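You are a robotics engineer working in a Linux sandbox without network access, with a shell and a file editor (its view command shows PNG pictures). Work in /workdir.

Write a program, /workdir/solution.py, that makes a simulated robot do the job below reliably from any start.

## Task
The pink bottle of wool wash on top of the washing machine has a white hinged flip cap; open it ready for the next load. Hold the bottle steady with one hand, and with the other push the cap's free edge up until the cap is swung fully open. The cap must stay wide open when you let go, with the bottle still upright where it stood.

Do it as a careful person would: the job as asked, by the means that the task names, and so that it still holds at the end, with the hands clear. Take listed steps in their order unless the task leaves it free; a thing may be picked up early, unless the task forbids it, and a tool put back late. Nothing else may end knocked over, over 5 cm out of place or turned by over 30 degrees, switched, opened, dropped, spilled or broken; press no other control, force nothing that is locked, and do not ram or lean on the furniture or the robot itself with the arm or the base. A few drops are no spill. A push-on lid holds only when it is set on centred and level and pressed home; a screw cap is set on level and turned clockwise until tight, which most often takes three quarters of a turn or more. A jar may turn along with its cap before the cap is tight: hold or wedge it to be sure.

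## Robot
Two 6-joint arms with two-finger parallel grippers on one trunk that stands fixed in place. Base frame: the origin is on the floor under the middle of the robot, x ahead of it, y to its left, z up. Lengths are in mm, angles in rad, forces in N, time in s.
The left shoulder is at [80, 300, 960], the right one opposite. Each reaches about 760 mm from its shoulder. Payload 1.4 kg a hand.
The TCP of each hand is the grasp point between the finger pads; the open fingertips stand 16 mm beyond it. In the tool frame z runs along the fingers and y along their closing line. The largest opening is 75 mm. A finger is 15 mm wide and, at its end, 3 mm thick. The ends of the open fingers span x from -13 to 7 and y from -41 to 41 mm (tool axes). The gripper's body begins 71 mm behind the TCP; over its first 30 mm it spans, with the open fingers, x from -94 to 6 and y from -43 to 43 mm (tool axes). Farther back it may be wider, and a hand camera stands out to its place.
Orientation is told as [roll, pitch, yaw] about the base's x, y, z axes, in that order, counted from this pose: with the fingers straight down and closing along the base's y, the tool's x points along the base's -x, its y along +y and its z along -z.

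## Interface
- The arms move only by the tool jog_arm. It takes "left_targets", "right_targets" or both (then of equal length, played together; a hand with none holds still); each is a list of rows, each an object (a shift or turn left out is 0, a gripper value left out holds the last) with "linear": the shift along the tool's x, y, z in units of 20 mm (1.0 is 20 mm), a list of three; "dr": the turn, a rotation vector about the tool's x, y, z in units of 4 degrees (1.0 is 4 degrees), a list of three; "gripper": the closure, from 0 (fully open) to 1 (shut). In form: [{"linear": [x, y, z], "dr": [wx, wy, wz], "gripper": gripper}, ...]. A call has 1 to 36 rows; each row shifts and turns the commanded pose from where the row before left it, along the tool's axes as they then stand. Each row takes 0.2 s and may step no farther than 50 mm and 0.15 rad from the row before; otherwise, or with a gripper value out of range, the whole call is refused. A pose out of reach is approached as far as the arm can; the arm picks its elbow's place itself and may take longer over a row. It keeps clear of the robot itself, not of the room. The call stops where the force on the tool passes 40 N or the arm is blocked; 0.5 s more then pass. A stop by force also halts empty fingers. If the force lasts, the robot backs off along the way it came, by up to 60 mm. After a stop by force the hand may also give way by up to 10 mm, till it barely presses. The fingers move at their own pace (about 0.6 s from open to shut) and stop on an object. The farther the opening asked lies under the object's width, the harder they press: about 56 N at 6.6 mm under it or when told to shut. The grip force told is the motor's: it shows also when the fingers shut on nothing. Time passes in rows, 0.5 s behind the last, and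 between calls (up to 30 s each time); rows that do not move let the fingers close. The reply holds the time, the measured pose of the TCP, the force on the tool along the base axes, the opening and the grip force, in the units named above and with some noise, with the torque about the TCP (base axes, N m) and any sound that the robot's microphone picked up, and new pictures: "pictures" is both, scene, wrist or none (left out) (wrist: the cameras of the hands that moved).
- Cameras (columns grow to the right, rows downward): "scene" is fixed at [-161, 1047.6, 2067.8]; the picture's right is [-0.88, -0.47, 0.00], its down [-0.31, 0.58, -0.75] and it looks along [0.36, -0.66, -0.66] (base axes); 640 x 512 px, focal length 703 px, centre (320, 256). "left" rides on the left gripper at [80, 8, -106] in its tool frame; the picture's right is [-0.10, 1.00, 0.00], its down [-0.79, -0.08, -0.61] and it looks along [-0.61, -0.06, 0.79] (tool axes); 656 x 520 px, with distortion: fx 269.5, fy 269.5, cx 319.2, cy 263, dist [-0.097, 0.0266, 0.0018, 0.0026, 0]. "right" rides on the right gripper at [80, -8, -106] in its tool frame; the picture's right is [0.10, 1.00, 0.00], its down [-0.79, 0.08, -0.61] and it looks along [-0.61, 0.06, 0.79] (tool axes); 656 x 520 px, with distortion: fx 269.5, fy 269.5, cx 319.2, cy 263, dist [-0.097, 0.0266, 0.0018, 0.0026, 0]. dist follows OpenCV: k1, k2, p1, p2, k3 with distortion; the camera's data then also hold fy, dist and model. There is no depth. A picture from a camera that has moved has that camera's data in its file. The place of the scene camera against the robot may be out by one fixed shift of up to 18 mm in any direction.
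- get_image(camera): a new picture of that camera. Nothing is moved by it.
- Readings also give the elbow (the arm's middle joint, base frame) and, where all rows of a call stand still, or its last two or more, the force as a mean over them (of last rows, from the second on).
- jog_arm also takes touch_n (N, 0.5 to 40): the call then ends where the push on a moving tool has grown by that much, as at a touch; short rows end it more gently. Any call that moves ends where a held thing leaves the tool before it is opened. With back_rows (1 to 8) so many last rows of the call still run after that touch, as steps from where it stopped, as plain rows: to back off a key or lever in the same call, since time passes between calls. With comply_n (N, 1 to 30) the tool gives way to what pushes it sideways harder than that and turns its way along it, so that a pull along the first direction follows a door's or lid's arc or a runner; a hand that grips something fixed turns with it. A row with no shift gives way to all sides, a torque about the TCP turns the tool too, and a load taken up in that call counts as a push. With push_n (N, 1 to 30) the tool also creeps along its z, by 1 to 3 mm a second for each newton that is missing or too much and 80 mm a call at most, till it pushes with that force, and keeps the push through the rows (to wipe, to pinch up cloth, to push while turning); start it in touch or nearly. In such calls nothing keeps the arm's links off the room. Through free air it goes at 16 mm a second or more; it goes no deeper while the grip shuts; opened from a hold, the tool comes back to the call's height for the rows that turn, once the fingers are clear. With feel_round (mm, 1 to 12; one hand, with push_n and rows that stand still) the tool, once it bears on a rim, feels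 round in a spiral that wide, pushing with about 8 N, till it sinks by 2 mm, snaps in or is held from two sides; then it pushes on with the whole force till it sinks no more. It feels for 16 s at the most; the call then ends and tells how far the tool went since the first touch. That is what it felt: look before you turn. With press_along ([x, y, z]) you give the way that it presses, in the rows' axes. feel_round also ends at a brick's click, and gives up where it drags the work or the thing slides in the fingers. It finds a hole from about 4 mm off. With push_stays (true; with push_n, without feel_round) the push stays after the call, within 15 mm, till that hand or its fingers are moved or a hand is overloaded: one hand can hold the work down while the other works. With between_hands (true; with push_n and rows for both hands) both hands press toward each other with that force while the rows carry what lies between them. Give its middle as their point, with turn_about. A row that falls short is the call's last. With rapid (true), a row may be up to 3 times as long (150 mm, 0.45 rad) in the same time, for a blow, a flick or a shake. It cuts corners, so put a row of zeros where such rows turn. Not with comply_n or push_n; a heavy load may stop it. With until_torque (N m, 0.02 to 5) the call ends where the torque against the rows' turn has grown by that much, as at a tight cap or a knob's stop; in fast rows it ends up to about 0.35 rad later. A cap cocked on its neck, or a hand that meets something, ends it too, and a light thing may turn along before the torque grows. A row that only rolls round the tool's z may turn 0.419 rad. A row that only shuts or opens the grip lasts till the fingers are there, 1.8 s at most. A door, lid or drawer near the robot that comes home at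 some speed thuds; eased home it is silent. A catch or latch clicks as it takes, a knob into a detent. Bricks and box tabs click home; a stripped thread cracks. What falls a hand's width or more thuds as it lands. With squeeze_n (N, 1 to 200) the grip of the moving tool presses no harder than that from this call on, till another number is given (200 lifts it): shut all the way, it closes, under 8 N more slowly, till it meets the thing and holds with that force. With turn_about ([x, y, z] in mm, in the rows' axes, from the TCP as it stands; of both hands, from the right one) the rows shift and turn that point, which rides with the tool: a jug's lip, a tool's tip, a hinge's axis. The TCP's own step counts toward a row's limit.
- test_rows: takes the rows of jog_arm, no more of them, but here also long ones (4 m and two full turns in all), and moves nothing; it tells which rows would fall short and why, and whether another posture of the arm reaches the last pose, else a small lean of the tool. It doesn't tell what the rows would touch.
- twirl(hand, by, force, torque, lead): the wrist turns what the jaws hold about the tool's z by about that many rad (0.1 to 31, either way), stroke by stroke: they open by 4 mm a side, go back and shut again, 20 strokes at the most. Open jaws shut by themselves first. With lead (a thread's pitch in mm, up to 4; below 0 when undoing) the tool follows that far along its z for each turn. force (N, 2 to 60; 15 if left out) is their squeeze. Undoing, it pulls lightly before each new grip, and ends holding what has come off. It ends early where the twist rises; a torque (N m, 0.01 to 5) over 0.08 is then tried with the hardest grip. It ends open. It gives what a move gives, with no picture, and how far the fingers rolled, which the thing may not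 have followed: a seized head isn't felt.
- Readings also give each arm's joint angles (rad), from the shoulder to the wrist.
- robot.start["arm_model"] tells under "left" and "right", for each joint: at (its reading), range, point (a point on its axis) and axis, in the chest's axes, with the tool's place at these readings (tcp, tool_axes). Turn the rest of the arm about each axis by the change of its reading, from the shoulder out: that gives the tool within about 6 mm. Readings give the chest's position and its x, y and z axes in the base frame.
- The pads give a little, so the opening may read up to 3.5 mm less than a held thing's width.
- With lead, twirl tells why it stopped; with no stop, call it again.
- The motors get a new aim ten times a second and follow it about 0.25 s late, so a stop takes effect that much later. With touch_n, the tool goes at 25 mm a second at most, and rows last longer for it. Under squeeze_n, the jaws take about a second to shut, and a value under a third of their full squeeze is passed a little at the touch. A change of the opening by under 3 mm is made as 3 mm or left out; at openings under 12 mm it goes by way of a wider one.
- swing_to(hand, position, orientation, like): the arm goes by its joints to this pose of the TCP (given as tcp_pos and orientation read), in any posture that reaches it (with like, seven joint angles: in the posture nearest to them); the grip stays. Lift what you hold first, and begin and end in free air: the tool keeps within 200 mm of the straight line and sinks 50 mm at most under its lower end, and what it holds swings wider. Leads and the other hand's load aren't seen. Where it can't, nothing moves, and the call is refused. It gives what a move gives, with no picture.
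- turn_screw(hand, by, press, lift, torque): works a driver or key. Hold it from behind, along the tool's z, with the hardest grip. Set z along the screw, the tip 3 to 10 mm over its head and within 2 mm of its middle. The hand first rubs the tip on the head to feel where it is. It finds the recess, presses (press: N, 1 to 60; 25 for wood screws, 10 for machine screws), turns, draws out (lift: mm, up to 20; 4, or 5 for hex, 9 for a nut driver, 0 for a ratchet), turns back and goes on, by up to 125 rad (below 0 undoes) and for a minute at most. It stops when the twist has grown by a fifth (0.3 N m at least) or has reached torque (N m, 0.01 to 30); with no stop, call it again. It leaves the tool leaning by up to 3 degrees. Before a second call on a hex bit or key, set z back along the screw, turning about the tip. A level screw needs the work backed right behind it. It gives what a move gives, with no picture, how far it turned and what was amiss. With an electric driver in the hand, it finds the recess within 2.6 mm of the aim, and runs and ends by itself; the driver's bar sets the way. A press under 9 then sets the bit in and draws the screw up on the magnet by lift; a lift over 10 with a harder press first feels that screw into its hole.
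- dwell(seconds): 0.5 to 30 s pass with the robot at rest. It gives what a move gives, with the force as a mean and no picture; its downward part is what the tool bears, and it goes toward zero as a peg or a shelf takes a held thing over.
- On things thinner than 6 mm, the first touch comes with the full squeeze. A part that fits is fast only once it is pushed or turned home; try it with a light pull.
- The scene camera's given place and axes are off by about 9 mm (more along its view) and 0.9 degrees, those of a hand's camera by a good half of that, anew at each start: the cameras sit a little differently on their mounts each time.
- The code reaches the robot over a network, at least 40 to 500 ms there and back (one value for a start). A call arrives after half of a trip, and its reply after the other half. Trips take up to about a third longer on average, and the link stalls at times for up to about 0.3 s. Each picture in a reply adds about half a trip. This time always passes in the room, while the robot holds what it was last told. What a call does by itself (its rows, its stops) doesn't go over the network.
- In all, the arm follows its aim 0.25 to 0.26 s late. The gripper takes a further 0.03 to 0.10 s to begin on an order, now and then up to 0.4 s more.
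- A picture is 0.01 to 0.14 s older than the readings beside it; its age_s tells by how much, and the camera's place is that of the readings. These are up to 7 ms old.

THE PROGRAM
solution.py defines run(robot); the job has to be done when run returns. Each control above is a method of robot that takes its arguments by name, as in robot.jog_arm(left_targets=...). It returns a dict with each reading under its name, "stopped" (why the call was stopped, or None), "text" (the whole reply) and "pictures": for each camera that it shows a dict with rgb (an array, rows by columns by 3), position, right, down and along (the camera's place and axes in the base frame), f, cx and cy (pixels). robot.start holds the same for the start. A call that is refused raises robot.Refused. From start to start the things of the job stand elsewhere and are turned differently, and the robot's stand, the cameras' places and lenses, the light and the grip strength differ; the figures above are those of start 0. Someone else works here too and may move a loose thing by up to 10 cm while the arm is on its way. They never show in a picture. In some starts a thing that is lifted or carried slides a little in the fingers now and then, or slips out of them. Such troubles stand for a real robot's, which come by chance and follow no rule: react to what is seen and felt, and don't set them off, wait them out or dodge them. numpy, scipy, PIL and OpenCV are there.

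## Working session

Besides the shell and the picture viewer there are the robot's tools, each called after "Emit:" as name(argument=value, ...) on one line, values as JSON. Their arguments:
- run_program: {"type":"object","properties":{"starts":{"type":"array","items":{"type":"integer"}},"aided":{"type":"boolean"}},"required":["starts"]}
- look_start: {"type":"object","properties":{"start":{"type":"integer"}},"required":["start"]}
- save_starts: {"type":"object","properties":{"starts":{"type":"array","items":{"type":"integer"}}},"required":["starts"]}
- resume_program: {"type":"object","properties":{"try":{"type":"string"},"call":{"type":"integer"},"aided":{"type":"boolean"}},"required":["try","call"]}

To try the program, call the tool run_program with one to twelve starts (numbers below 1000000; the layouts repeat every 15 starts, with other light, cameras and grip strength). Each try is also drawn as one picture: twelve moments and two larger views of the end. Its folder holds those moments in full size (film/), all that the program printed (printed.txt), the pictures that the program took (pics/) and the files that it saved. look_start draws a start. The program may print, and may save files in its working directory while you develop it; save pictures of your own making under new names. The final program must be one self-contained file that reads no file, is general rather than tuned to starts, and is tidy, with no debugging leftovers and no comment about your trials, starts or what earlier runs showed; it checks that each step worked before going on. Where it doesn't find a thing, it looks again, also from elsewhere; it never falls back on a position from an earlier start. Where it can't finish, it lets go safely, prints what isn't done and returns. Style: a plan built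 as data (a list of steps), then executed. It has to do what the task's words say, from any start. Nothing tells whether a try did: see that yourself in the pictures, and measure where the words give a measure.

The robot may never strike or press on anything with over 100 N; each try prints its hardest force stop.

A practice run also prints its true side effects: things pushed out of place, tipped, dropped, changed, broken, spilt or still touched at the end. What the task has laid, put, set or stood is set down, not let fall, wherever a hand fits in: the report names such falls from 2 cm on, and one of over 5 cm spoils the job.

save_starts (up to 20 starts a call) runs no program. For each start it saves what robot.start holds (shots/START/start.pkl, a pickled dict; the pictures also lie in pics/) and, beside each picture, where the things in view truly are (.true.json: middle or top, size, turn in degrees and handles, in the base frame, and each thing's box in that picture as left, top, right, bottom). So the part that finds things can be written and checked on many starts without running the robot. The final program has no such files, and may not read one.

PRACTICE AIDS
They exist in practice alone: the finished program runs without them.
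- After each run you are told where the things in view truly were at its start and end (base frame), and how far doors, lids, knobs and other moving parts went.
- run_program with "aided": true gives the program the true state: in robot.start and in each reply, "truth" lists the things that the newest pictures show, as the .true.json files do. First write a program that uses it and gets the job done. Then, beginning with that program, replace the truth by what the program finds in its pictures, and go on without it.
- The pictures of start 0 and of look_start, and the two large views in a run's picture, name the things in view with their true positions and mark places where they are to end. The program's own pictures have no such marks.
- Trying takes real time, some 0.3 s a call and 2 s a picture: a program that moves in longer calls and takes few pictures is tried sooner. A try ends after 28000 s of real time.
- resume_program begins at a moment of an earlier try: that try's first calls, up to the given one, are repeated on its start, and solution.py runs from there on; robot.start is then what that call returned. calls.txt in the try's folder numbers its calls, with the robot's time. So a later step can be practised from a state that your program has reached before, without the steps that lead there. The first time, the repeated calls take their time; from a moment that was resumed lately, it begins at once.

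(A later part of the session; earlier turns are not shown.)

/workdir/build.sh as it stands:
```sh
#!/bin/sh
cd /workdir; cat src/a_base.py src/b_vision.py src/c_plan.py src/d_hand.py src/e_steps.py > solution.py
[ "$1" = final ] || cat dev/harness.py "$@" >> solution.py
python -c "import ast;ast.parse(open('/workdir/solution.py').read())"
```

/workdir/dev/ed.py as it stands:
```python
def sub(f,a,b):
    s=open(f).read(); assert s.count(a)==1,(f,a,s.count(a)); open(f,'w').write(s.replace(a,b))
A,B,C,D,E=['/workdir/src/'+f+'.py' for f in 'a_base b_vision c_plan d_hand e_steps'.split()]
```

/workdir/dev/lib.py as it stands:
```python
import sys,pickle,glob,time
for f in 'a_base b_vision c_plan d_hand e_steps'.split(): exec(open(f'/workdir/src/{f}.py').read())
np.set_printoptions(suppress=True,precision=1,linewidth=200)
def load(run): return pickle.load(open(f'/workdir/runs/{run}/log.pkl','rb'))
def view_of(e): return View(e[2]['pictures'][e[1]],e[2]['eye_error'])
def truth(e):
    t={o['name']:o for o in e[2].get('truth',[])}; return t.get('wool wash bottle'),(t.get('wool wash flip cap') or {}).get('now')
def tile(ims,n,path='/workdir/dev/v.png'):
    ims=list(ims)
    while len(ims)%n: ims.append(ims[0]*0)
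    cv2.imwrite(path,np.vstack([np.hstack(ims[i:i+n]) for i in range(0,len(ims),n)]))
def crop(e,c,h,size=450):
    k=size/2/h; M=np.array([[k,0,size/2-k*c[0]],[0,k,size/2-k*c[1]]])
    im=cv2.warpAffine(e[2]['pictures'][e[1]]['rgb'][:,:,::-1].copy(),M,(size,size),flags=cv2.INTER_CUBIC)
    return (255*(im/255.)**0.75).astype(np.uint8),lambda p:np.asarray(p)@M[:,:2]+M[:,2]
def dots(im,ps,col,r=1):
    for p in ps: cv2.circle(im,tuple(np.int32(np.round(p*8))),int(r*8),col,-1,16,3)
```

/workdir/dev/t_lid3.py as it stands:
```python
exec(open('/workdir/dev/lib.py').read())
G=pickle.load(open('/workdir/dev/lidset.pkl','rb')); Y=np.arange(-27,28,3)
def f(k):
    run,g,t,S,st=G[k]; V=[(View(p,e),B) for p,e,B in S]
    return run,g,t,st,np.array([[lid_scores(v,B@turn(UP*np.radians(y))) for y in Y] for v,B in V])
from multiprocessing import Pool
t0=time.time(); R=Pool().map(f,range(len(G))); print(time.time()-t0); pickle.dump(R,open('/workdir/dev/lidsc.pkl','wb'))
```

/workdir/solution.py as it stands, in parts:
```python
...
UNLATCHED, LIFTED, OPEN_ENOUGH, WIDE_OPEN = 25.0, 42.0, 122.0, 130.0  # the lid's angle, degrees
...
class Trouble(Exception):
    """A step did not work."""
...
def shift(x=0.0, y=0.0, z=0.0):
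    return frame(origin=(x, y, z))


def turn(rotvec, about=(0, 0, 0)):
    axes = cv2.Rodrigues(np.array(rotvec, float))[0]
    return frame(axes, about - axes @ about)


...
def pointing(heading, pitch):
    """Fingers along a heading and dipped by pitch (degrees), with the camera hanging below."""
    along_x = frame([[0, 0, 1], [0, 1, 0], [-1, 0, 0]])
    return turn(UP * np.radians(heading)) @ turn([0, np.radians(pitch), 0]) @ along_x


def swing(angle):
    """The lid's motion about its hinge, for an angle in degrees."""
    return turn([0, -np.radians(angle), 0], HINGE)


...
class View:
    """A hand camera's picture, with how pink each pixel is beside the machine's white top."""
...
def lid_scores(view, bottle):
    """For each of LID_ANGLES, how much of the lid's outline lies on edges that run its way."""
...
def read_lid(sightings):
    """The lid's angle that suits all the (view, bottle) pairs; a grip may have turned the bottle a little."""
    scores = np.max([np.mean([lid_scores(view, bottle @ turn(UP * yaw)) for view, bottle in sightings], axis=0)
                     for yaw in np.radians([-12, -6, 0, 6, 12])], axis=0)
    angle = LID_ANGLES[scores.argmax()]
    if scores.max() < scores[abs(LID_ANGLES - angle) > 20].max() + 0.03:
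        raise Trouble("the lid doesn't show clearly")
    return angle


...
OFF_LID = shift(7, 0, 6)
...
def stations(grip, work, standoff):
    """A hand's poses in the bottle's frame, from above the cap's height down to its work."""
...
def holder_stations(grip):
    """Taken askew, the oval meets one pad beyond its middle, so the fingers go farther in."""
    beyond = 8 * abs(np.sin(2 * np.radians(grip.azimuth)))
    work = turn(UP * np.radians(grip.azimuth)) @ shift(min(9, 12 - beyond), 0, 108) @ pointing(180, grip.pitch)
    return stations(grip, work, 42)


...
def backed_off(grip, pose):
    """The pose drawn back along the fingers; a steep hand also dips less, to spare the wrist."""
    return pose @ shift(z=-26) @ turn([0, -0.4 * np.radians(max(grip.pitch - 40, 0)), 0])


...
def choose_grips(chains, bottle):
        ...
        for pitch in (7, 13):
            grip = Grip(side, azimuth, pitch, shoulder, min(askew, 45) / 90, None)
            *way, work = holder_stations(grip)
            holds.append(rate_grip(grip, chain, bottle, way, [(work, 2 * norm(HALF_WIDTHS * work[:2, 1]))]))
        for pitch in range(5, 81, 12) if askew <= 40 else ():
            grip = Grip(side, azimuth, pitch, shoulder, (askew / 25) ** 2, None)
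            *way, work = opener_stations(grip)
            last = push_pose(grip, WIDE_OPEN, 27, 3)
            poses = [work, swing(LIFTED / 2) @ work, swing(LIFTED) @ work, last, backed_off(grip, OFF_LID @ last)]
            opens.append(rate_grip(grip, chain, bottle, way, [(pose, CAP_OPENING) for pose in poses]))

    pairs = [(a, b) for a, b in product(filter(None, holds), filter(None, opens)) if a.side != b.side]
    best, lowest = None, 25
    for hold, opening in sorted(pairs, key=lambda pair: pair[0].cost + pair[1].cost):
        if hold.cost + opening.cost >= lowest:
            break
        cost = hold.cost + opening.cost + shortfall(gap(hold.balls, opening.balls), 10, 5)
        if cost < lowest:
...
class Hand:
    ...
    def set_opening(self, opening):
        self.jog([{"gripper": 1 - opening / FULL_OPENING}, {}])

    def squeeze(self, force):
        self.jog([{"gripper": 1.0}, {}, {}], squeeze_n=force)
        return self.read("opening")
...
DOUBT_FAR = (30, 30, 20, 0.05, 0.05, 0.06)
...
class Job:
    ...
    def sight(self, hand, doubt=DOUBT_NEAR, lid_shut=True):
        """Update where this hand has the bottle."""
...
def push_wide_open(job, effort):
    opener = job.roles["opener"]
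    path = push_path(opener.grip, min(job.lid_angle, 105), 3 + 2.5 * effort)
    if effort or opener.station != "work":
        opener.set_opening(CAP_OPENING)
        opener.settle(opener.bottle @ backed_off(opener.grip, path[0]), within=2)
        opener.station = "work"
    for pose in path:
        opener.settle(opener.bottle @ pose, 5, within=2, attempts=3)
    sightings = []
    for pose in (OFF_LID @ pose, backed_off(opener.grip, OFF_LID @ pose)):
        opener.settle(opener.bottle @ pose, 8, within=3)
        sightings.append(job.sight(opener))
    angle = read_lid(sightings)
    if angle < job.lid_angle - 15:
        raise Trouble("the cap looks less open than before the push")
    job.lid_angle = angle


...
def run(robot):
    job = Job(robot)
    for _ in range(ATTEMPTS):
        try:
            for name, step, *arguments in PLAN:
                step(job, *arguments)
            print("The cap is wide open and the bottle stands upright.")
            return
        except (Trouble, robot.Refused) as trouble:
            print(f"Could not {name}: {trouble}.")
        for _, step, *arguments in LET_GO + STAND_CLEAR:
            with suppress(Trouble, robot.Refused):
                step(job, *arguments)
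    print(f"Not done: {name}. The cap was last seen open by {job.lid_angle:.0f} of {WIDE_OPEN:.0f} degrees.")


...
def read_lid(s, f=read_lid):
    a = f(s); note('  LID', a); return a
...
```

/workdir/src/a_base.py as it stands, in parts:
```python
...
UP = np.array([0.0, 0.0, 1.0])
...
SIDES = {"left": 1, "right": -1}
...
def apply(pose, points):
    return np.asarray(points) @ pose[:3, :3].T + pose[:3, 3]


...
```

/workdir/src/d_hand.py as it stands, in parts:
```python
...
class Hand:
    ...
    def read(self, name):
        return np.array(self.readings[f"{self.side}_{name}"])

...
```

```bash
cd /workdir && python dev/sum.py '039*'; ls dev; for f in dev/e[0-9]*.py; do echo "== $f: $(head -c 200 $f | tr '\n' ' ')"; done | cut -c1-220
```

```text
039_start105 0,0,y0,t0,L0 [SURVEY [599.2 -132. ] 152] [SURVEY offset [93.8 -15.1]] [TROUBLE the two hands can't both get at the bottle where it stands] [SURVEY [600.8 -131.4] 153] [SURVEY offset [64.2 -10.3]] [(left,330,7),(right,90,5)] [TROUBLE the bottle is not where it was seen before] [SURVEY [600.9 -137.9] 152] [SURVEY offset [-14.9 -26. ]] [(left,310,7),(right,100,5)] <s11 above d44 0.94> <s12 before d12 0.97> <s14 above d28 0.92> [LID 0.0] [sq left 49.7 56.0] 3,-2,y1,t0,L0 [sq right 30.8 56.3] 4,-2,y1,t0,L0 4,-2,y2,t0,L0.1 4,-2,y2,t0,L0.4 3,-3,y1,t1,L7.6 3,-3,y1,t0,L12.6 3,-2,y1,t0,L17.8 4,-2,y1,t0,L24.3 4,-2,y1,t0,L28.9 4,-2,y1,t0,L35.7 4,-2,y1,t0,L43.3 4,-2,y1,t0,L42.1 [LID 40.0] 4,-3,y2,t0,L130 [LID 130.0] [letgo] 2,-1,y2,t0,L130 <s38 above d14 0.94> <s39 above d9 0.93> [LID 130.0]
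039_start129 0,0,y0,t0,L0 [SURVEY [585.1 -64.2] 154] [SURVEY offset [90.8 27.9]] [(left,320,7),(right,80,5)] [TROUBLE the bottle is not where it was seen before] [SURVEY [589.6 -63.1] 154] [SURVEY offset [62.1 19.1]] [(left,310,7),(right,90,5)] [TROUBLE the bottle is not where it was seen before] [SURVEY [586.6 -64.9] 154] [SURVEY offset [-25.7 15.4]] [(left,310,7),(right,100,5)] <s12 above d32 0.93> <s15 above d24 0.95> [LID 0.0] [sq left 50.0 58.2] 3,-1,y1,t0,L0 [sq right 31.0 58.2] 3,-1,y1,t0,L0.3 3,-1,y1,t0,L5.8 3,-1,y1,t0,L11.1 3,-1,y1,t0,L15.1 3,-1,y1,t0,L19.7 3,-1,y1,t0,L24.7 3,-1,y1,t0,L29.9 3,-1,y1,t0,L35.8 3,-2,y1,t0,L43.5 4,-2,y1,t0,L41.1 [LID 45.0] 4,-2,y1,t0,L130 [LID 130.0] [letgo] 1,-2,y2,t0,L130 <s39 above d9 0.94> [LID 127.5]
039_start135 0,0,y0,t0,L0 [SURVEY [599.3 -130.2] 152] [SURVEY offset [-57.7 -75.5]] [(left,300,7),(right,90,5)] [TROUBLE the bottle is not where it was seen before] [SURVEY [599.4 -130. ] 152] [SURVEY offset [-39.5 -51.6]] [(left,300,7),(right,90,5)] [TROUBLE the bottle is not where it was seen before] [SURVEY [601.9 -135.9] 152] [SURVEY offset [-26.9 -13.3]] [(left,310,7),(right,100,5)] <s12 above d43 0.94> <s13 before d11 0.96> <s15 above d28 0.93> [LID 0.0] [sq left 49.5 55.4] 6,-4,y3,t0,L0 [sq right 30.9 56.0] 6,-4,y3,t0,L0.2 6,-4,y3,t0,L1.2 6,-4,y3,t0,L8.1 6,-4,y3,t0,L13 6,-4,y3,t0,L20.1 6,-4,y3,t0,L25.3 6,-4,y3,t0,L31 6,-4,y3,t0,L37.4 6,-4,y3,t0,L44.2 6,-4,y3,t0,L43.9 [LID 45.0] 6,-4,y3,t0,L130 [LID 130.0] [letgo] 5,-4,y4,t0,L130 <s37 above d13 0.94> [LID 130.0]
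039_start143 0,0,y0,t0,L0 [SURVEY [437.8 114.7] -15] [SURVEY offset [-28.2 -90.7]] [(right,280,13),(left,100,41)] [TROUBLE the bottle is not where it was seen before] [SURVEY [438.3 117. ] -12] [SURVEY offset [62.5 -17.8]] [(right,300,7),(left,120,53)] [TROUBLE the bottle is not where it was seen before] [SURVEY [440.5 116.9] -11] [SURVEY offset [28.8 -8.2]] [(right,290,7),(left,110,53)] <s12 above d40 0.94> <s15 above d33 0.96> [LID 0.0] [sq right 45.1 51.0] 0,1,y0,t0,L0 [sq left 31.1 51.5] -1,1,y1,t1,L0.2 -2,1,y1,t2,L0.6 -2,1,y2,t2,L2.5 -2,1,y1,t2,L6.4 -2,1,y1,t2,L10.8 -1,1,y1,t1,L15.3 1,0,y1,t1,L23 5,-2,y0,t1,L37 6,-2,y0,t1,L46 5,-2,y0,t0,L46 [LID 47.5] 5,-2,y0,t0,L130 5,-1,y0,t0,L130 [LID 130.0] [letgo] 6,-2,y0,t0,L130 <s38 above d8 0.96> <s39 above d11 0.95> [LID 130.0]
D.pkl
S.pkl
crops.png
e1.py
e10.py
e11.py
e12.py
e13.py
e14.py
e15.py
e16.py
e17.py
e18.py
e2.py
e3.py
e4.py
e5.py
e6.py
e7.py
e8.py
e9.py
ed.py
hand0.py
hand1.py
harness.py
lib.py
lib0.py
lidsc.pkl
lidset.pkl
look.pkl
m0.png
m1.png
mkstate.py
mkstate2.py
mock.py
montage.py
plan0.py
plan1.py
plan2.py
settles.pkl
showlog.py
st.py
sum.py
t_band.py
t_band2.py
t_band3.py
t_band4.py
t_calls.py
t_col.py
t_dist.py
t_find.py
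t_fit.py
t_gap.py
t_gap1.py
t_hull.py
t_k.py
t_lag.py
t_level.py
t_lid.py
t_lid3.py
t_lid4.py
t_lidset.py
t_lidshow.py
t_look.py
t_marg.py
t_movein.py
t_near.py
t_o.py
t_ov.py
t_pink.py
t_pk.py
t_plan.py
t_plan1.py
t_plan2.py
t_plan3.py
t_play.py
t_prof.py
t_reach.py
t_settle.py
t_settle2.py
t_shape.py
t_stiff.py
t_tilt.py
t_tip.py
t_tip2.py
t_yaw.py
tr.sh
v.png
v1
v2
vis0.py
zoom.py
== dev/e1.py: def run(robot):     L, R = Arm(robot, 'left'), Arm(robot, 'right')     b = np.array(truth(robot.start, 'wool wash bottle')['centre'])     R.go([330, -300, 1020], tag='up')     L.go([270, 230, 1020], t
== dev/e10.py: def run(robot):     try: job(robot)     finally: save() def job(robot):     np.set_printoptions(suppress=True)     O, H = restore(robot); BO = O.B; href = H.pose(); X, Y = BO[1][:, 0], BO[1][:, 1]    
== dev/e11.py: def run(robot):     try: job(robot)     finally: save() def job(robot):     np.set_printoptions(suppress=True)     L, R = Hand1(robot, 'left'), Hand1(robot, 'right')     t = truth(robot.start, 'wool w
== dev/e12.py: def run(robot):     try: job(robot)     finally: save() def job(robot):     np.set_printoptions(suppress=True)     L, R = Hand1(robot, 'left'), Hand1(robot, 'right')     t = truth(robot.start, 'wool w
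== dev/e13.py: def run(robot):     try:         L, R = Hand1(robot, 'left'), Hand1(robot, 'right')         for h, g in ((L, 1), (R, -1)):             h.go((np.array([290, g * 250, 1000.]), DOWN))             h.trave
== dev/e14.py: def _run(robot):     job = restore(robot); H, O = job.roles['holder'], job.roles['opener']     print('grip', H.squeeze(SQ), H.read('gripper_force'), H.read('ft_force')); h0 = H.pose()     H.bear_down(
== dev/e15.py: def _run(robot):     job = Job(robot); raise_hands(job)     def go(h, goal, k, cap, gain, rows):         wanted = h.joints_for(goal); carry = 0; r = []         for i in range(8):             left = wa
== dev/e16.py: def _run(robot):     job = restore(robot); H, O = job.roles['holder'], job.roles['opener']; W = O.stations.work     for dz, psq, own in TRIALS:         O.set_opening(CAP_OPENING); O.stations = O.stati
== dev/e17.py: def _run(robot):     job = restore(robot); H, O = job.roles['holder'], job.roles['opener']     H.bear_down(DOWN); O.set_opening(CAP_OPENING); O.settle(O.bottle @ backed_off(O.grip, O.stations.work), w
== dev/e18.py: def bad_survey(job, N=[0]):     survey(job); N[0] += 1     note('  SURVEY', job.bottle[:2, 3], round(np.degrees(facing_of(job.bottle))))     a = np.random.default_rng(N[0] + int(abs(job.bottle[1, 3]))
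== dev/e2.py: def run(robot):     Arm.show = lambda s, t: None     L, R = Arm(robot, 'left'), Arm(robot, 'right')     b = np.array(truth(robot.start, 'wool wash bottle')['centre']) * [1, 1, 0]     R.go([330, -280, 
== dev/e3.py: KJ = np.array([80, 80, 1e9, 80, 20, 10, 10.]) def give(h, F, at):     p0, R0, P, A = h.ch.fk(h.get('joint angles'))     dq = (np.cross(A, at - P) / 1000) @ F / KJ     p, R = h.pose()     return p + dq
== dev/e4.py: def run(robot):     try: job(robot)     finally: save() def job(robot):     np.set_printoptions(suppress=True)     L, R = Hand(robot, 'left'), Hand(robot, 'right')     t = truth(robot.start, 'wool was
== dev/e5.py: KJ = np.array([80, 80, 1e9, 80, 20, 10, 10.]) def give(h, F, at):     p0, R0, P, A = h.ch.fk(h.get('joint angles'))     dq = (np.cross(A, at - P) / 1000) @ F / KJ     p, R = h.pose()     return p + dq
== dev/e6.py: def run(robot):     try: job(robot)     finally: save() def job(robot):     np.set_printoptions(suppress=True)     L, R = Hand1(robot, 'left'), Hand1(robot, 'right')     t = truth(robot.start, 'wool w
== dev/e7.py: def run(robot):     try: job(robot)     finally: save() def job(robot):     np.set_printoptions(suppress=True)     O, H = restore(robot); BO = O.B; href = H.pose()     def press(f):         H.bear(-UP
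== dev/e8.py: def run(robot):     try: job(robot)     finally: save() def job(robot):     np.set_printoptions(suppress=True)     L, R = Hand1(robot, 'left'), Hand1(robot, 'right')     t = truth(robot.start, 'wool w
== dev/e9.py: def run(robot):     try: job(robot)     finally: save() def job(robot):     np.set_printoptions(suppress=True)     O, H = restore(robot); BO = O.B     PAD = np.array([2., -38.6 * np.sign(O.pose()[1][2
```

View /workdir/runs/039_start135/film.png

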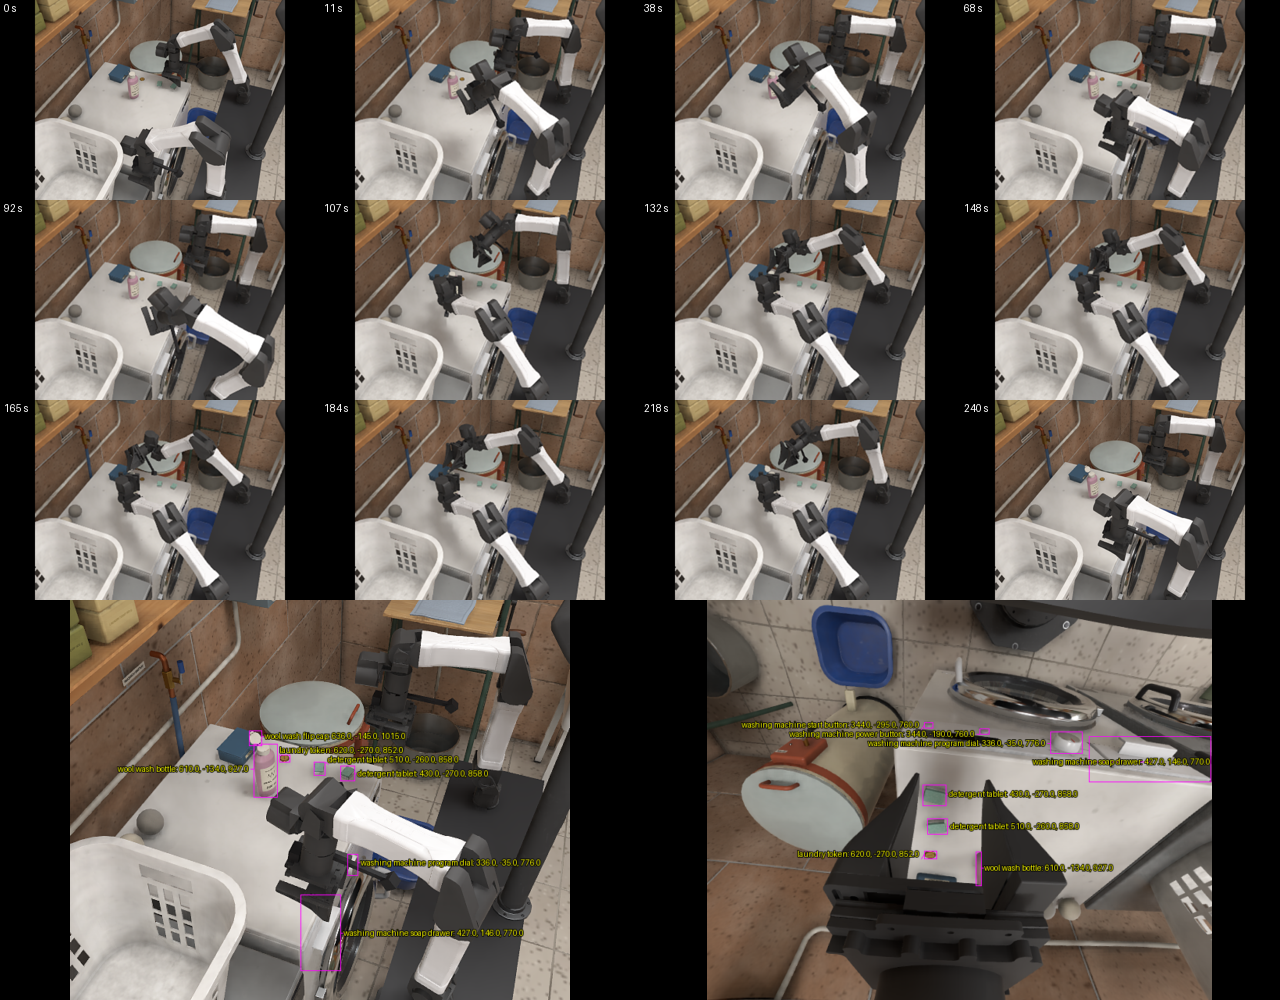

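```bash
cd /workdir && ls runs | head -24 | tr '\n' ' '; echo; cat dev/e5.py; cat dev/e7.py | head -50
```

```text
002_start7 003_start7 004_start11 004_start12 005_start7 006_start7 007_start7 008_start9 009_start9 010_start9 011_start9 012_start9 013_start9 014_start9 015_start9 016_start7 017_start9 018_start0 018_start1 018_start2 018_start3 018_start4 018_start5 018_start6 
KJ = np.array([80, 80, 1e9, 80, 20, 10, 10.])
def give(h, F, at):
    p0, R0, P, A = h.ch.fk(h.get('joint angles'))
    dq = (np.cross(A, at - P) / 1000) @ F / KJ
    p, R = h.pose()
    return p + dq @ np.cross(A, p0 - P), rv(dq @ A) @ R
def run(robot):
    try: job(robot)
    finally: save()
def job(robot):
    np.set_printoptions(suppress=True)
    L, R = Hand(robot, 'left'), Hand(robot, 'right')
    t = truth(robot.start, 'wool wash bottle'); B = (np.r_[t['centre'][:2], TOP], rv(UP * np.radians(t['yaw'] - 90)))
    H, O, az, beta, s = R, L, 90, 30, 1
    hp = lambda back: hold_pose(az, back, 20, 95)
    for h, g in ((L, 1), (R, -1)):
        h.go((np.array([290, g * 250, 1000.]), DOWN))
        h.travel((np.array([330, g * 170, 1060.]), attitude(-g * 20, 75)))
        h.calibrate()
    p, Rr = place(B, hp(70)); H.travel((p + UP * 25, Rr))
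    BH = H.sight(B, 'pre', True)
    H.settle(place(BH, hp(55)), tol=1.5); BH = H.sight(BH, 'pre2')
    H.settle(place(BH, hp(0)), 12)
    H.send([{'gripper': 1.0}, {}, {}], squeeze_n=30)
    print('grip', H.get('opening'), H.get('gripper_force'), H.get('ft_force'))
    for i in range(2):
        H.go(give(H, -UP * 3, BH[0]), tag='press'); print('press', H.pose()[0], H.get('ft_force'), H.get('wrist_torque'))
    H.view('pressed')
    O.send([{'gripper': 1.0}])
    O.travel(place(B, open_pose(beta, s, [60, 0, 155]))); BO = O.sight(B, 'pre', True)
    def to(t):
        p, Rr = O.pose(); O.go((world(BO, np.array(t, float)) - Rr @ TIP, Rr))
    O.settle(place(BO, open_pose(beta, s, [40, 0, 148])), 12); BO = O.sight(BO, 'near')
    for x in (36, 32, 28, 24, 21): to([x, 0, 149])
    BO = O.sight(BO, 'near')
    for x in (19, 17, 15, 14):
        to([x, 0, 150]); BO = O.sight(BO, 'in')
    H.view('touch')
    for i in range(12):
        p, Rr = O.pose(); O.send(O.rows([give(O, 1.2 * (UP - 0.15 * BO[1][:, 0]), p + Rr @ TIP)]) + [{}] * 3, tag='up'); print(O.get('mean force'), H.get('mean force'), [l for l in Hand.r['text'].split('\n') if 'sound' in l or 'click' in l]); BO = O.sight(BO, 'up')
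        if state(LOG[-1][2])[-1] != '?' and state(LOG[-1][2])[-1] > 25: break
    H.view('end')
def run(robot):
    try: job(robot)
    finally: save()
def job(robot):
    np.set_printoptions(suppress=True)
    O, H = restore(robot); BO = O.B; href = H.pose()
    def press(f):
        H.bear(-UP * f, np.zeros(3), href, np.diag([1., 1, 0]), 0.5); print('press', H.err(href)[0].round(1), H.err(href)[1].round(1), H.get('mean force'), H.spring(np.zeros(3)).round(1))
    PAD = np.array([2., -38.6 * np.sign(O.pose()[1][2, 1]), 16])
    def show(tag, pic=True):
        p, R = O.pose(); st = state(O.view(tag).r) if pic else ''
        print(tag, (BO[1].T @ (p + R @ PAD - BO[0])).round(1), (O.get('ft_force') @ BO[1]).round(1), (O.spring(PAD) @ BO[1]).round(1), ((H.pose()[0] - href[0]) @ BO[1]).round(1), *st, [l for l in Hand.r['text'].split('\n') if 'sound' in l or 'click' in l] or '')
    to = lambda t: O.nudge(world(BO, np.array(t, float)), PAD)
    for x in range(18, 0, -2):
        to([x, 0, 149]); show('in', False)
        if (H.pose()[0] - href[0]) @ BO[1][:, 0] < -1.0: break
    show('touch')
    ref = O.pose(); y = BO[1][:, 1]
    O.go((O.aim[0] + UP * 10, O.aim[1])); show('take up')
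    for i in range(14):
        O.bear(1.0 * (UP - 0.15 * BO[1][:, 0]), PAD, ref, np.outer(y, y), 0.5); show('up')
        if O.pose()[0][2] > ref[0][2] + 15: break
        if i > 3 and i % 2: press(2.0)
```

```bash
cd /workdir && for r in $(ls runs | head -14); do echo "=== $r $(wc -l < runs/$r/printed.txt)"; tail -n 6 runs/$r/printed.txt | cut -c1-200; done
```

```text
=== 002_start7 42
16.9 left pre cmd [ 456.  -29. 1010.] err [-70.9 100.2  20. ] rot [ 16.9 -13.1 -26.2] F [-2.0, 0.6, 0.1] op 75.1 0.1 
18.1 left pre cmd [ 456.  -29. 1010.] err [-70.4 100.4  18.7] rot [ 16.9 -12.8 -26.2] F [-2.3, -0.3, -0.7] op 0.0 43.6 
19.3 left  cmd [ 456.  -29. 1010.] err [-70.4 100.4  18.7] rot [ 16.9 -12.8 -26.2] F [-1.8, 0.3, 0.5] op 0.0 43.1 
21.4 right pre cmd [ 361. -134. 1050.] err [-26.3 -51.9  42.2] rot [-42.7  -6.   52.7] F [-3.5, 2.0, -0.7] op 75.1 0.1 
22.3 left roll cmd [ 466.  -39. 1010.] err [-80.  110.7  19.1] rot [ 50.3 -93.6 -49.2] F [-3.7, -0.3, -0.3] op 0.0 43.4 
[0.202, 0.035, 0.0, 2.201, 0.19, 0.613, 2.053]
=== 003_start7 13
13.8 left roll cmd [ 446.   -9. 1020.] err [1.1 1.9 4.1] rot [ 0.1 -0.4 -0.1] F [1.5, 0.4, 2.0] op 75.1 0.1 
15.4 left roll cmd [ 466.  -39. 1010.] err [-1.6  2.4 -0.2] rot [ 0.4 -0.  -0.1] F [-3.0, 3.5, 0.6] op 0.0 43.5 
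16.5 left  cmd [ 466.  -39. 1010.] err [-1.6  2.4 -0.2] rot [ 0.4 -0.  -0.1] F [-3.2, 2.4, 1.1] op 0.0 43.1 
[0.464, 0.367, 0.0, 2.046, -0.592, 1.052, 1.442]
18.6 right pre cmd [ 361. -104. 1000.] err [-0.4  1.3 -5.2] rot [-0.2  0.7 -0.2] F [0.4, 2.8, -1.2] op 75.1 0.0 
20.7 right pre cmd [ 381. -124. 1120.] err [-4.   1.8 -8. ] rot [ 2.  -2.2 -0.2] F [-8.5, -2.4, -8.6] op 75.1 0.0 
=== 004_start11 0
=== 004_start12 0
=== 005_start7 49
56.2 left up tip [ 18.   -1.7 162.7] dB [ 0.2 -0.1 -0.1] [ 0.1 -0.4  0.2] 208 0.3 ([496.0, -88.0, 927.0], 179.0, 0, 'CAP', 0.0)
up [ 517.1  -77.5 1013.5] [ 2.5  1.1 -3.4] [498.8 -86.1 946.8] [-1.3 -0.2  3.7] []
57.2 left up tip [ 17.6  -1.9 169.1] dB [0.4 0.6 0.2] [ 0.2 -0.2  0.2] 212 0.27 ([496.0, -88.0, 927.0], 179.0, 1, 'CAP', 0.0)
up [ 509.5  -81.7 1024.1] [-5.5  2.9 -2.7] [498.8 -86.  946.8] [-0.1  0.5  4.1] []
58.2 left up tip [ 14.5   6.2 180.6] dB [ 0.4 -0.7 -0.4] [0.2 0.2 0.4] 201 0.29 ([496.0, -88.0, 927.0], 179.0, 1, 'CAP', -0.0)
58.2 right end tip [  2.4 -13.1  82.7] dB [ 1.6 -4.   0.1] [-0.  -0.4 -1.3] 226 0.21 ([496.0, -88.0, 927.0], 179.0, 1, 'CAP', -0.0)
=== 006_start7 52
61.8 left up tip [ 16.3   3.5 196.2] dB [-0.2 -0.2 -0.7] [ 0.1  0.2 -0.1] 244 0.32 ([493.0, -85.0, 927.0], -180.0, 0, 'CAP', -0.0)
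up [ 498.8  -63.  1053.8] [ 1.  -0.5 -2.4] [494.6 -84.2 947.7] [ 0.3 -0.8  3.3] []
62.9 left up tip [ 16.    3.2 202. ] dB [0.3 0.7 0. ] [-0.1 -0.2  0.1] 232 0.31 ([493.0, -85.0, 927.0], -180.0, 0, 'CAP', -0.0)
up [ 498.5  -63.2 1058.3] [-5.3  2.6 -2.7] [494.6 -84.2 947.7] [-0.1 -0.7  3.3] []
64.0 left up tip [ 16.7   3.5 206.4] dB [ 0.1 -0.5  0. ] [0.2 0.  0.1] 222 0.28 ([493.0, -85.0, 927.0], -180.0, 0, 'CAP', -0.0)
64.0 right end tip [  3.7 -11.7  83.3] dB [ 0.3 -0.5  0. ] [-0.2  0.2  0. ] 236 0.28 ([493.0, -85.0, 927.0], -180.0, 0, 'CAP', -0.0)
=== 007_start7 45
62.5 left up tip [ 21.7  -3.4 191.5] dB [-1.6  1.4  0.2] [-0.2  0.3  1. ] 255 0.35 ([503.0, -99.0, 929.0], 179.0, 10, 'CAP', -0.0)
[-0.56  6.3  -7.18] [ 0.54 -5.9   4.58] []
64.1 left up tip [ 21.5  -3.4 192. ] dB [-0.1 -0.1  0.5] [-0.   0.  -0.2] 249 0.33 ([503.0, -99.0, 929.0], 179.0, 10, 'CAP', -0.0)
[ 0.62  5.26 -8.07] [-0.6  -5.58  4.69] []
66.2 left up tip [ 21.3  -3.9 194.2] dB [-1.5  1.1  0.6] [0.2 0.5 0.8] 265 0.32 ([501.0, -98.0, 929.0], 179.0, 10, 'CAP', -0.0)
66.2 right end tip [  9.3  -3.7 101.3] dB [ 10.8 -14.2  -1.4] [11.1 -1.  -2.8] 176 0.32 ([501.0, -98.0, 929.0], 179.0, 10, 'CAP', -0.0)
=== 008_start9 17
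35.9 left in tip [ 23.5  -1.3 147.3] dB [ 0.4 -3.9  1.3] [ 0.7  1.2 -0.2] 327 0.37 ([587.0, -74.0, 927.0], -116.0, 1, 'CAP', -0.0)
37.6 left in tip [ 23.3  -1.2 146.9] dB [ 1.2 -3.7  1.5] [ 0.8  1.4 -1.1] 346 0.36 ([587.0, -74.0, 928.0], -116.0, 2, 'CAP', -0.0)
39.2 left in tip [ 23.1  -2.  146.5] dB [ 2.3 -5.   1.6] [1.4 2.2 0.1] 352 0.38 ([588.0, -75.0, 928.0], -116.0, 3, 'CAP', -0.0)
40.9 left in tip [ 23.2  -3.2 146.7] dB [ 2.2 -5.7  1.8] [ 1.4  2.3 -0.1] 350 0.39 ([588.0, -75.0, 928.0], -116.0, 3, 'CAP', -0.0)
42.6 left in tip [ 22.9  -2.7 147.7] dB [ 2.8 -5.3  2.2] [1.6 2.3 0.3] 349 0.35 ([588.0, -75.0, 928.0], -116.0, 3, 'CAP', -0.0)
44.2 left in tip [ 23.   -2.9 147.3] dB [ 2.7 -5.2  2.6] [1.7 2.2 0.3] 330 0.36 ([588.0, -75.0, 928.0], -116.0, 3, 'CAP', -0.0)
=== 009_start9 41
[ 1.55  0.09 -2.01] [ 1.28 -0.49  5.58] []
69.2 left up tip [ 10.4   0.9 240. ] dB [ 0.6 -0.2 -0.5] [ 0.4 -0.9  6. ] 133 0.22 ([590.0, -78.0, 927.0], -118.0, 0, 'CAP', -0.0)
[ 2.36 -0.87 -2.03] [ 1.23 -0.03  5.56] []
71.0 left up tip [ 10.7   0.6 250.2] dB [-0.3 -0.   0.1] [0.1 0.  0. ] 131 0.2 ([590.0, -78.0, 927.0], -118.0, 0, 'CAP', -0.0)
[ 0.23 -0.12 -2.47] [ 1.47 -0.42  5.68] []
72.9 left up tip [ 11.2   1.4 260.9] dB [-0.6  0.  -0. ] [-0.2  0.3 -1. ] 139 0.27 ([590.0, -78.0, 927.0], -118.0, 0, 'CAP', -0.0)
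=== 010_start9 25
[-1.1 -0.3 -2.4] [ 0.3 -0.1  0.6] [ 0.9  0.6 -0.1] [-1.96 -0.87  5.97] []
up [ 15.9   0.3 156.5] dB [ 0.2  0.2 -0.6] 189 ([586.0, -73.0, 927.0], -116.0, 0, 'CAP', -0.0)
[ 0.3 -0.2 -3.7] [-0.4  0.1  1. ] [ 1.1  0.8 -0.1] [-2.04 -0.55  5.98] []
up [ 14.3   0.7 161.3] dB [-1.6  0.4  0.8] 170 ([586.0, -73.0, 927.0], -116.0, 0, 'CAP', -0.0)
[ 0.  -0.1 -2.7] [-0.2  0.1  0.7] [ 2.   2.9 -0.2] [-2.15 -0.8   6.03] []
up [ 14.    1.4 185.6] dB [-1.  -0.9 -0.6] 129 ([586.0, -73.0, 927.0], -116.0, 0, 'CAP', -0.0)
=== 011_start9 12
up [ 12.1   0.2 149.9] [ 4.2 -1.  -2. ] [-1.3  0.5  1.1] [-1.9  0.8 -0.1] [587.0, -75.0, 927.0] -117.0 0 CAP -0.0 
up [ 12.1   0.8 150.4] [ 3.8  0.1 -1.6] [-1.3  0.5  2.5] [-1.9  0.8 -0.1] [587.0, -75.0, 927.0] -117.0 0 CAP -0.0 
up [ 11.9  -0.1 151.2] [ 2.8 -0.2 -3.2] [-1.3  0.3  3.7] [-1.9  0.8 -0. ] [587.0, -75.0, 927.0] -117.0 0 CAP -0.0 
up [ 11.5   0.3 152.7] [ 3.3  0.5 -4. ] [-1.4  0.3  4.9] [-2.3  1.   0. ] [588.0, -75.0, 927.0] -117.0 0 CAP -0.0 
up [ 10.4   1.  159.3] [ 2.8 -0.6 -3.4] [-1.2  0.1  4.8] [-3.3  1.2  0. ] [589.0, -76.0, 927.0] -118.0 0 CAP 0.0 
up [  6.4   1.7 194.9] [-2.7 -0.8 -1.7] [ 0.3 -0.5  1.9] [-3.7  1.3  0. ] [589.0, -76.0, 927.0] -118.0 0 CAP -0.0 
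=== 012_start9 14
7 in [ 24.6  -2.2 162. ] [ 4.  -1.5 -0.4] [691.0, -123.0, 872.0] -110.0 91 CAP 0.0
8 in [ 22.    0.  159.1] [ 8.2 -4.   1.5] [691.0, -123.0, 872.0] -110.0 91 CAP 0.0
9 in [ 20.1   0.5 160.5] [ 5.2 -2.1  0.2] [691.0, -123.0, 872.0] -110.0 91 CAP 0.0
10 in [ 18.2   0.4 160.3] [ 4.3 -1.9  0.1] [691.0, -123.0, 872.0] -110.0 91 CAP 0.0
11 in [ 16.3   0.8 160.1] [ 3.5 -2.1  0.1] [691.0, -123.0, 872.0] -110.0 91 CAP 0.0
12 in [ 14.1   0.6 160.1] [ 6.8 -3.   0.4] [691.0, -123.0, 872.0] -110.0 91 CAP 0.0
=== 013_start9 14
7 in [ 24.   -0.8 161. ] [ 5.8 -0.6  0.5] [585.0, -73.0, 927.0] -116.0 0 CAP -0.0
8 in [ 21.4   0.6 159.5] [ 8.6 -1.8  0.7] [585.0, -73.0, 927.0] -116.0 0 CAP -0.0
9 in [ 20.4   0.  160.1] [4.8 0.7 0.6] [585.0, -73.0, 927.0] -116.0 0 CAP -0.0
10 in [ 18.3  -1.1 159.7] [ 4.9 -0.1  0.6] [585.0, -73.0, 927.0] -116.0 0 CAP -0.0
11 in [ 16.5   0.5 159.4] [ 7.5 -1.1 -0.5] [585.0, -73.0, 927.0] -116.0 0 CAP 0.0
12 in [ 14.4   1.  159.8] [12.  -1.3 -0.1] [586.0, -74.0, 927.0] -116.0 1 CAP 0.0
=== 014_start9 17
11 up [ 13.   -0.  152.3] [ 4.2 -0.  -4.6] [586.0, -74.0, 927.0] -116.0 1 CAP -0.0
12 up [ 12.8  -0.  153.5] [ 4.9 -0.1 -4. ] [586.0, -74.0, 927.0] -116.0 1 CAP -0.0
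13 up [ 12.3   0.4 154.8] [ 5.8  0.6 -5.2] [587.0, -74.0, 927.0] -116.0 1 CAP -0.0
14 up [ 12.9  -0.1 155.8] [ 4.5 -0.1 -4.3] [586.0, -74.0, 927.0] -116.0 1 CAP -0.0
15 up [ 12.2   0.  156.9] [ 6.5 -0.1 -5.2] [587.0, -74.0, 927.0] -116.0 1 CAP 0.0
16 up [ 12.5  -0.1 158. ] [ 5.8 -0.1 -5.6] [586.0, -74.0, 927.0] -116.0 1 CAP 0.0
```

```bash
cd /workdir && cat > dev/t_open.py <<'EOF'
exec(open('/workdir/dev/lib.py').read())
d=[];w=[]
for run in sorted(sum((glob.glob('/workdir/runs/'+a) for a in sys.argv[1:]),[])):
    for name,k,r in pickle.load(open(run+'/calls.pkl','rb')):
        for s in SIDES:
            rows=k.get(s+'_targets')
            if rows and 'gripper' in rows[0] and 'squeeze_n' not in k: d.append(r[s+'_opening']-75*(1-rows[0]['gripper']))
    L=load(run.split('/')[-1]); t=None
    for e in L:
        t=truth(e)[0] or t
        if e[2].get('station')=='above' and 'seen' in e[2] and t: w.append(np.r_[(apply(e[2]['seen'],UP*77)-t['centre']),np.degrees(np.arccos(e[2]['seen'][2,2]))])
print(len(d),np.percentile(d,[0,1,50,99,100])); w=np.array(w); print(len(w),np.percentile(norm(w[:,:2],axis=1),[50,90,100]),np.percentile(abs(w[:,2]),[50,90,100]),np.percentile(w[:,3],[50,90,100]))
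EOF
python dev/t_open.py '03[4-9]*'; awk 'length>108 {print FILENAME": "FNR": "length}' src/*.py
```

```text
109 [-0.6 -0.6 -0.1  0.4  0.4]
136 [ 6.1 13.  22.6] [ 5.3 18.2 35.2] [2.4 4.2 7.1]
src/b_vision.py: 248: 110
src/b_vision.py: 249: 111
src/c_plan.py: 30: 111
src/c_plan.py: 144: 114
src/e_steps.py: 277: 109
```

```bash
cd /workdir && python - <<'EOF'
exec(open('dev/ed.py').read())
sub(B,'''    """The lid's angle that suits all the (view, bottle) pairs; a grip may have turned the bottle a little."""
    scores = np.max([np.mean([lid_scores(view, bottle @ turn(UP * yaw)) for view, bottle in sightings], axis=0)
                     for yaw in np.radians([-12, -6, 0, 6, 12])], axis=0)
''','''    """The lid's angle that suits all the (view, bottle) pairs; the bottle may have turned a little."""
    scores = np.mean([[lid_scores(view, bottle @ turn(UP * np.radians(yaw))) for yaw in range(-12, 13, 6)]
                      for view, bottle in sightings], axis=0).max(axis=0)
''')
sub(C,'''    beyond = 8 * abs(np.sin(2 * np.radians(grip.azimuth)))
    work = turn(UP * np.radians(grip.azimuth)) @ shift(min(9, 12 - beyond), 0, 108) @ pointing(180, grip.pitch)
    return stations(grip, work, 42)
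''','''    azimuth = np.radians(grip.azimuth)
    short = min(9, 12 - 8 * abs(np.sin(2 * azimuth)))
    return stations(grip, turn(UP * azimuth) @ shift(short, 0, 108) @ pointing(180, grip.pitch), 42)
''')
sub(C,'''            poses = [work, swing(LIFTED / 2) @ work, swing(LIFTED) @ work, last, backed_off(grip, OFF_LID @ last)]
''','''            poses = [swing(angle) @ work for angle in (0, LIFTED / 2, LIFTED)]
            poses += [last, backed_off(grip, OFF_LID @ last)]
''')
sub(D,'''FULL_OPENING}, {}])
''','''FULL_OPENING}, {}])
        if abs(self.read("opening") - opening) > 5:
            raise Trouble(f"the {self.side} fingers are held up")
''')
sub(E,'''    sightings = []
    for hand in job.hands:
        sightings.append(job.sight(hand, DOUBT_FAR))
        if hand.bottle[:3, 2] @ UP < np.cos(np.radians(15)):
            raise Trouble("the bottle is not upright")
    job.lid_angle = read_lid(sightings)
''','''    sightings = [job.sight(hand, DOUBT_FAR) for hand in job.hands]
    mean = np.mean([bottle for _, bottle in sightings], axis=0)
    if mean[:3, 2] @ UP < np.cos(np.radians(15)) or norm((mean - job.bottle)[:2, 3]) > 40:
        raise Trouble("the bottle is not upright where it stood")
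    job.lid_angle = read_lid(sightings)
''')
sub(E,'''    print(f"Not done: {name}. The cap was last seen open by {job.lid_angle:.0f} of {WIDE_OPEN:.0f} degrees.")''',
'''    print(f"Not done: {name}. The cap is known to be open by {job.lid_angle:.0f} degrees.")''')
EOF
./build.sh final; python -m pyflakes solution.py 2>&1 | head; python - <<'EOF'
import ast,re,collections
s=open('/workdir/solution.py').read(); t=ast.parse(s)
names=[n.name for n in ast.walk(t) if isinstance(n,(ast.FunctionDef,ast.ClassDef))]+[n.id for n in ast.walk(t) if isinstance(n,ast.Name) and isinstance(n.ctx,ast.Store)]+[a.name for n in ast.walk(t) if isinstance(n,ast.ImportFrom) for a in n.names]+[a.arg for n in ast.walk(t) if isinstance(n,ast.arguments) for a in n.args]
print('used once:',[n for n in set(names) if len(re.findall(r'\b'+n+r'\b',s))<2]); print(len(s.split('\n')),max(map(len,s.split('\n'))))
EOF
./build.sh; python dev/mock.py 2 1:20; sed -i 's/^/ /;s/^ //' dev/t_lid3.py; python - <<'EOF'
exec(open('/workdir/dev/lib.py').read())
G=pickle.load(open('/workdir/dev/lidset.pkl','rb')); d=[]; t0=time.time()
for run,g,t,S,st in G: d.append(read_lid([(View(p,e),B) for p,e,B in S])-t)
print(len(d),np.min(d),np.max(d),(time.time()-t0)/len(d))
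EOF
```

```text
python3.13: No module named pyflakes
used once: []
1002 108
2 calls 67 sights 26 gap 7 unreach 0 home [0, 0] OK 
1:20 calls 86 sights 30 gap 9 unreach 0 home [0, 0] Could not push the cap's free edge up until it is fully open. OK 
105 -7.5 4.5 0.4865997178213937
```

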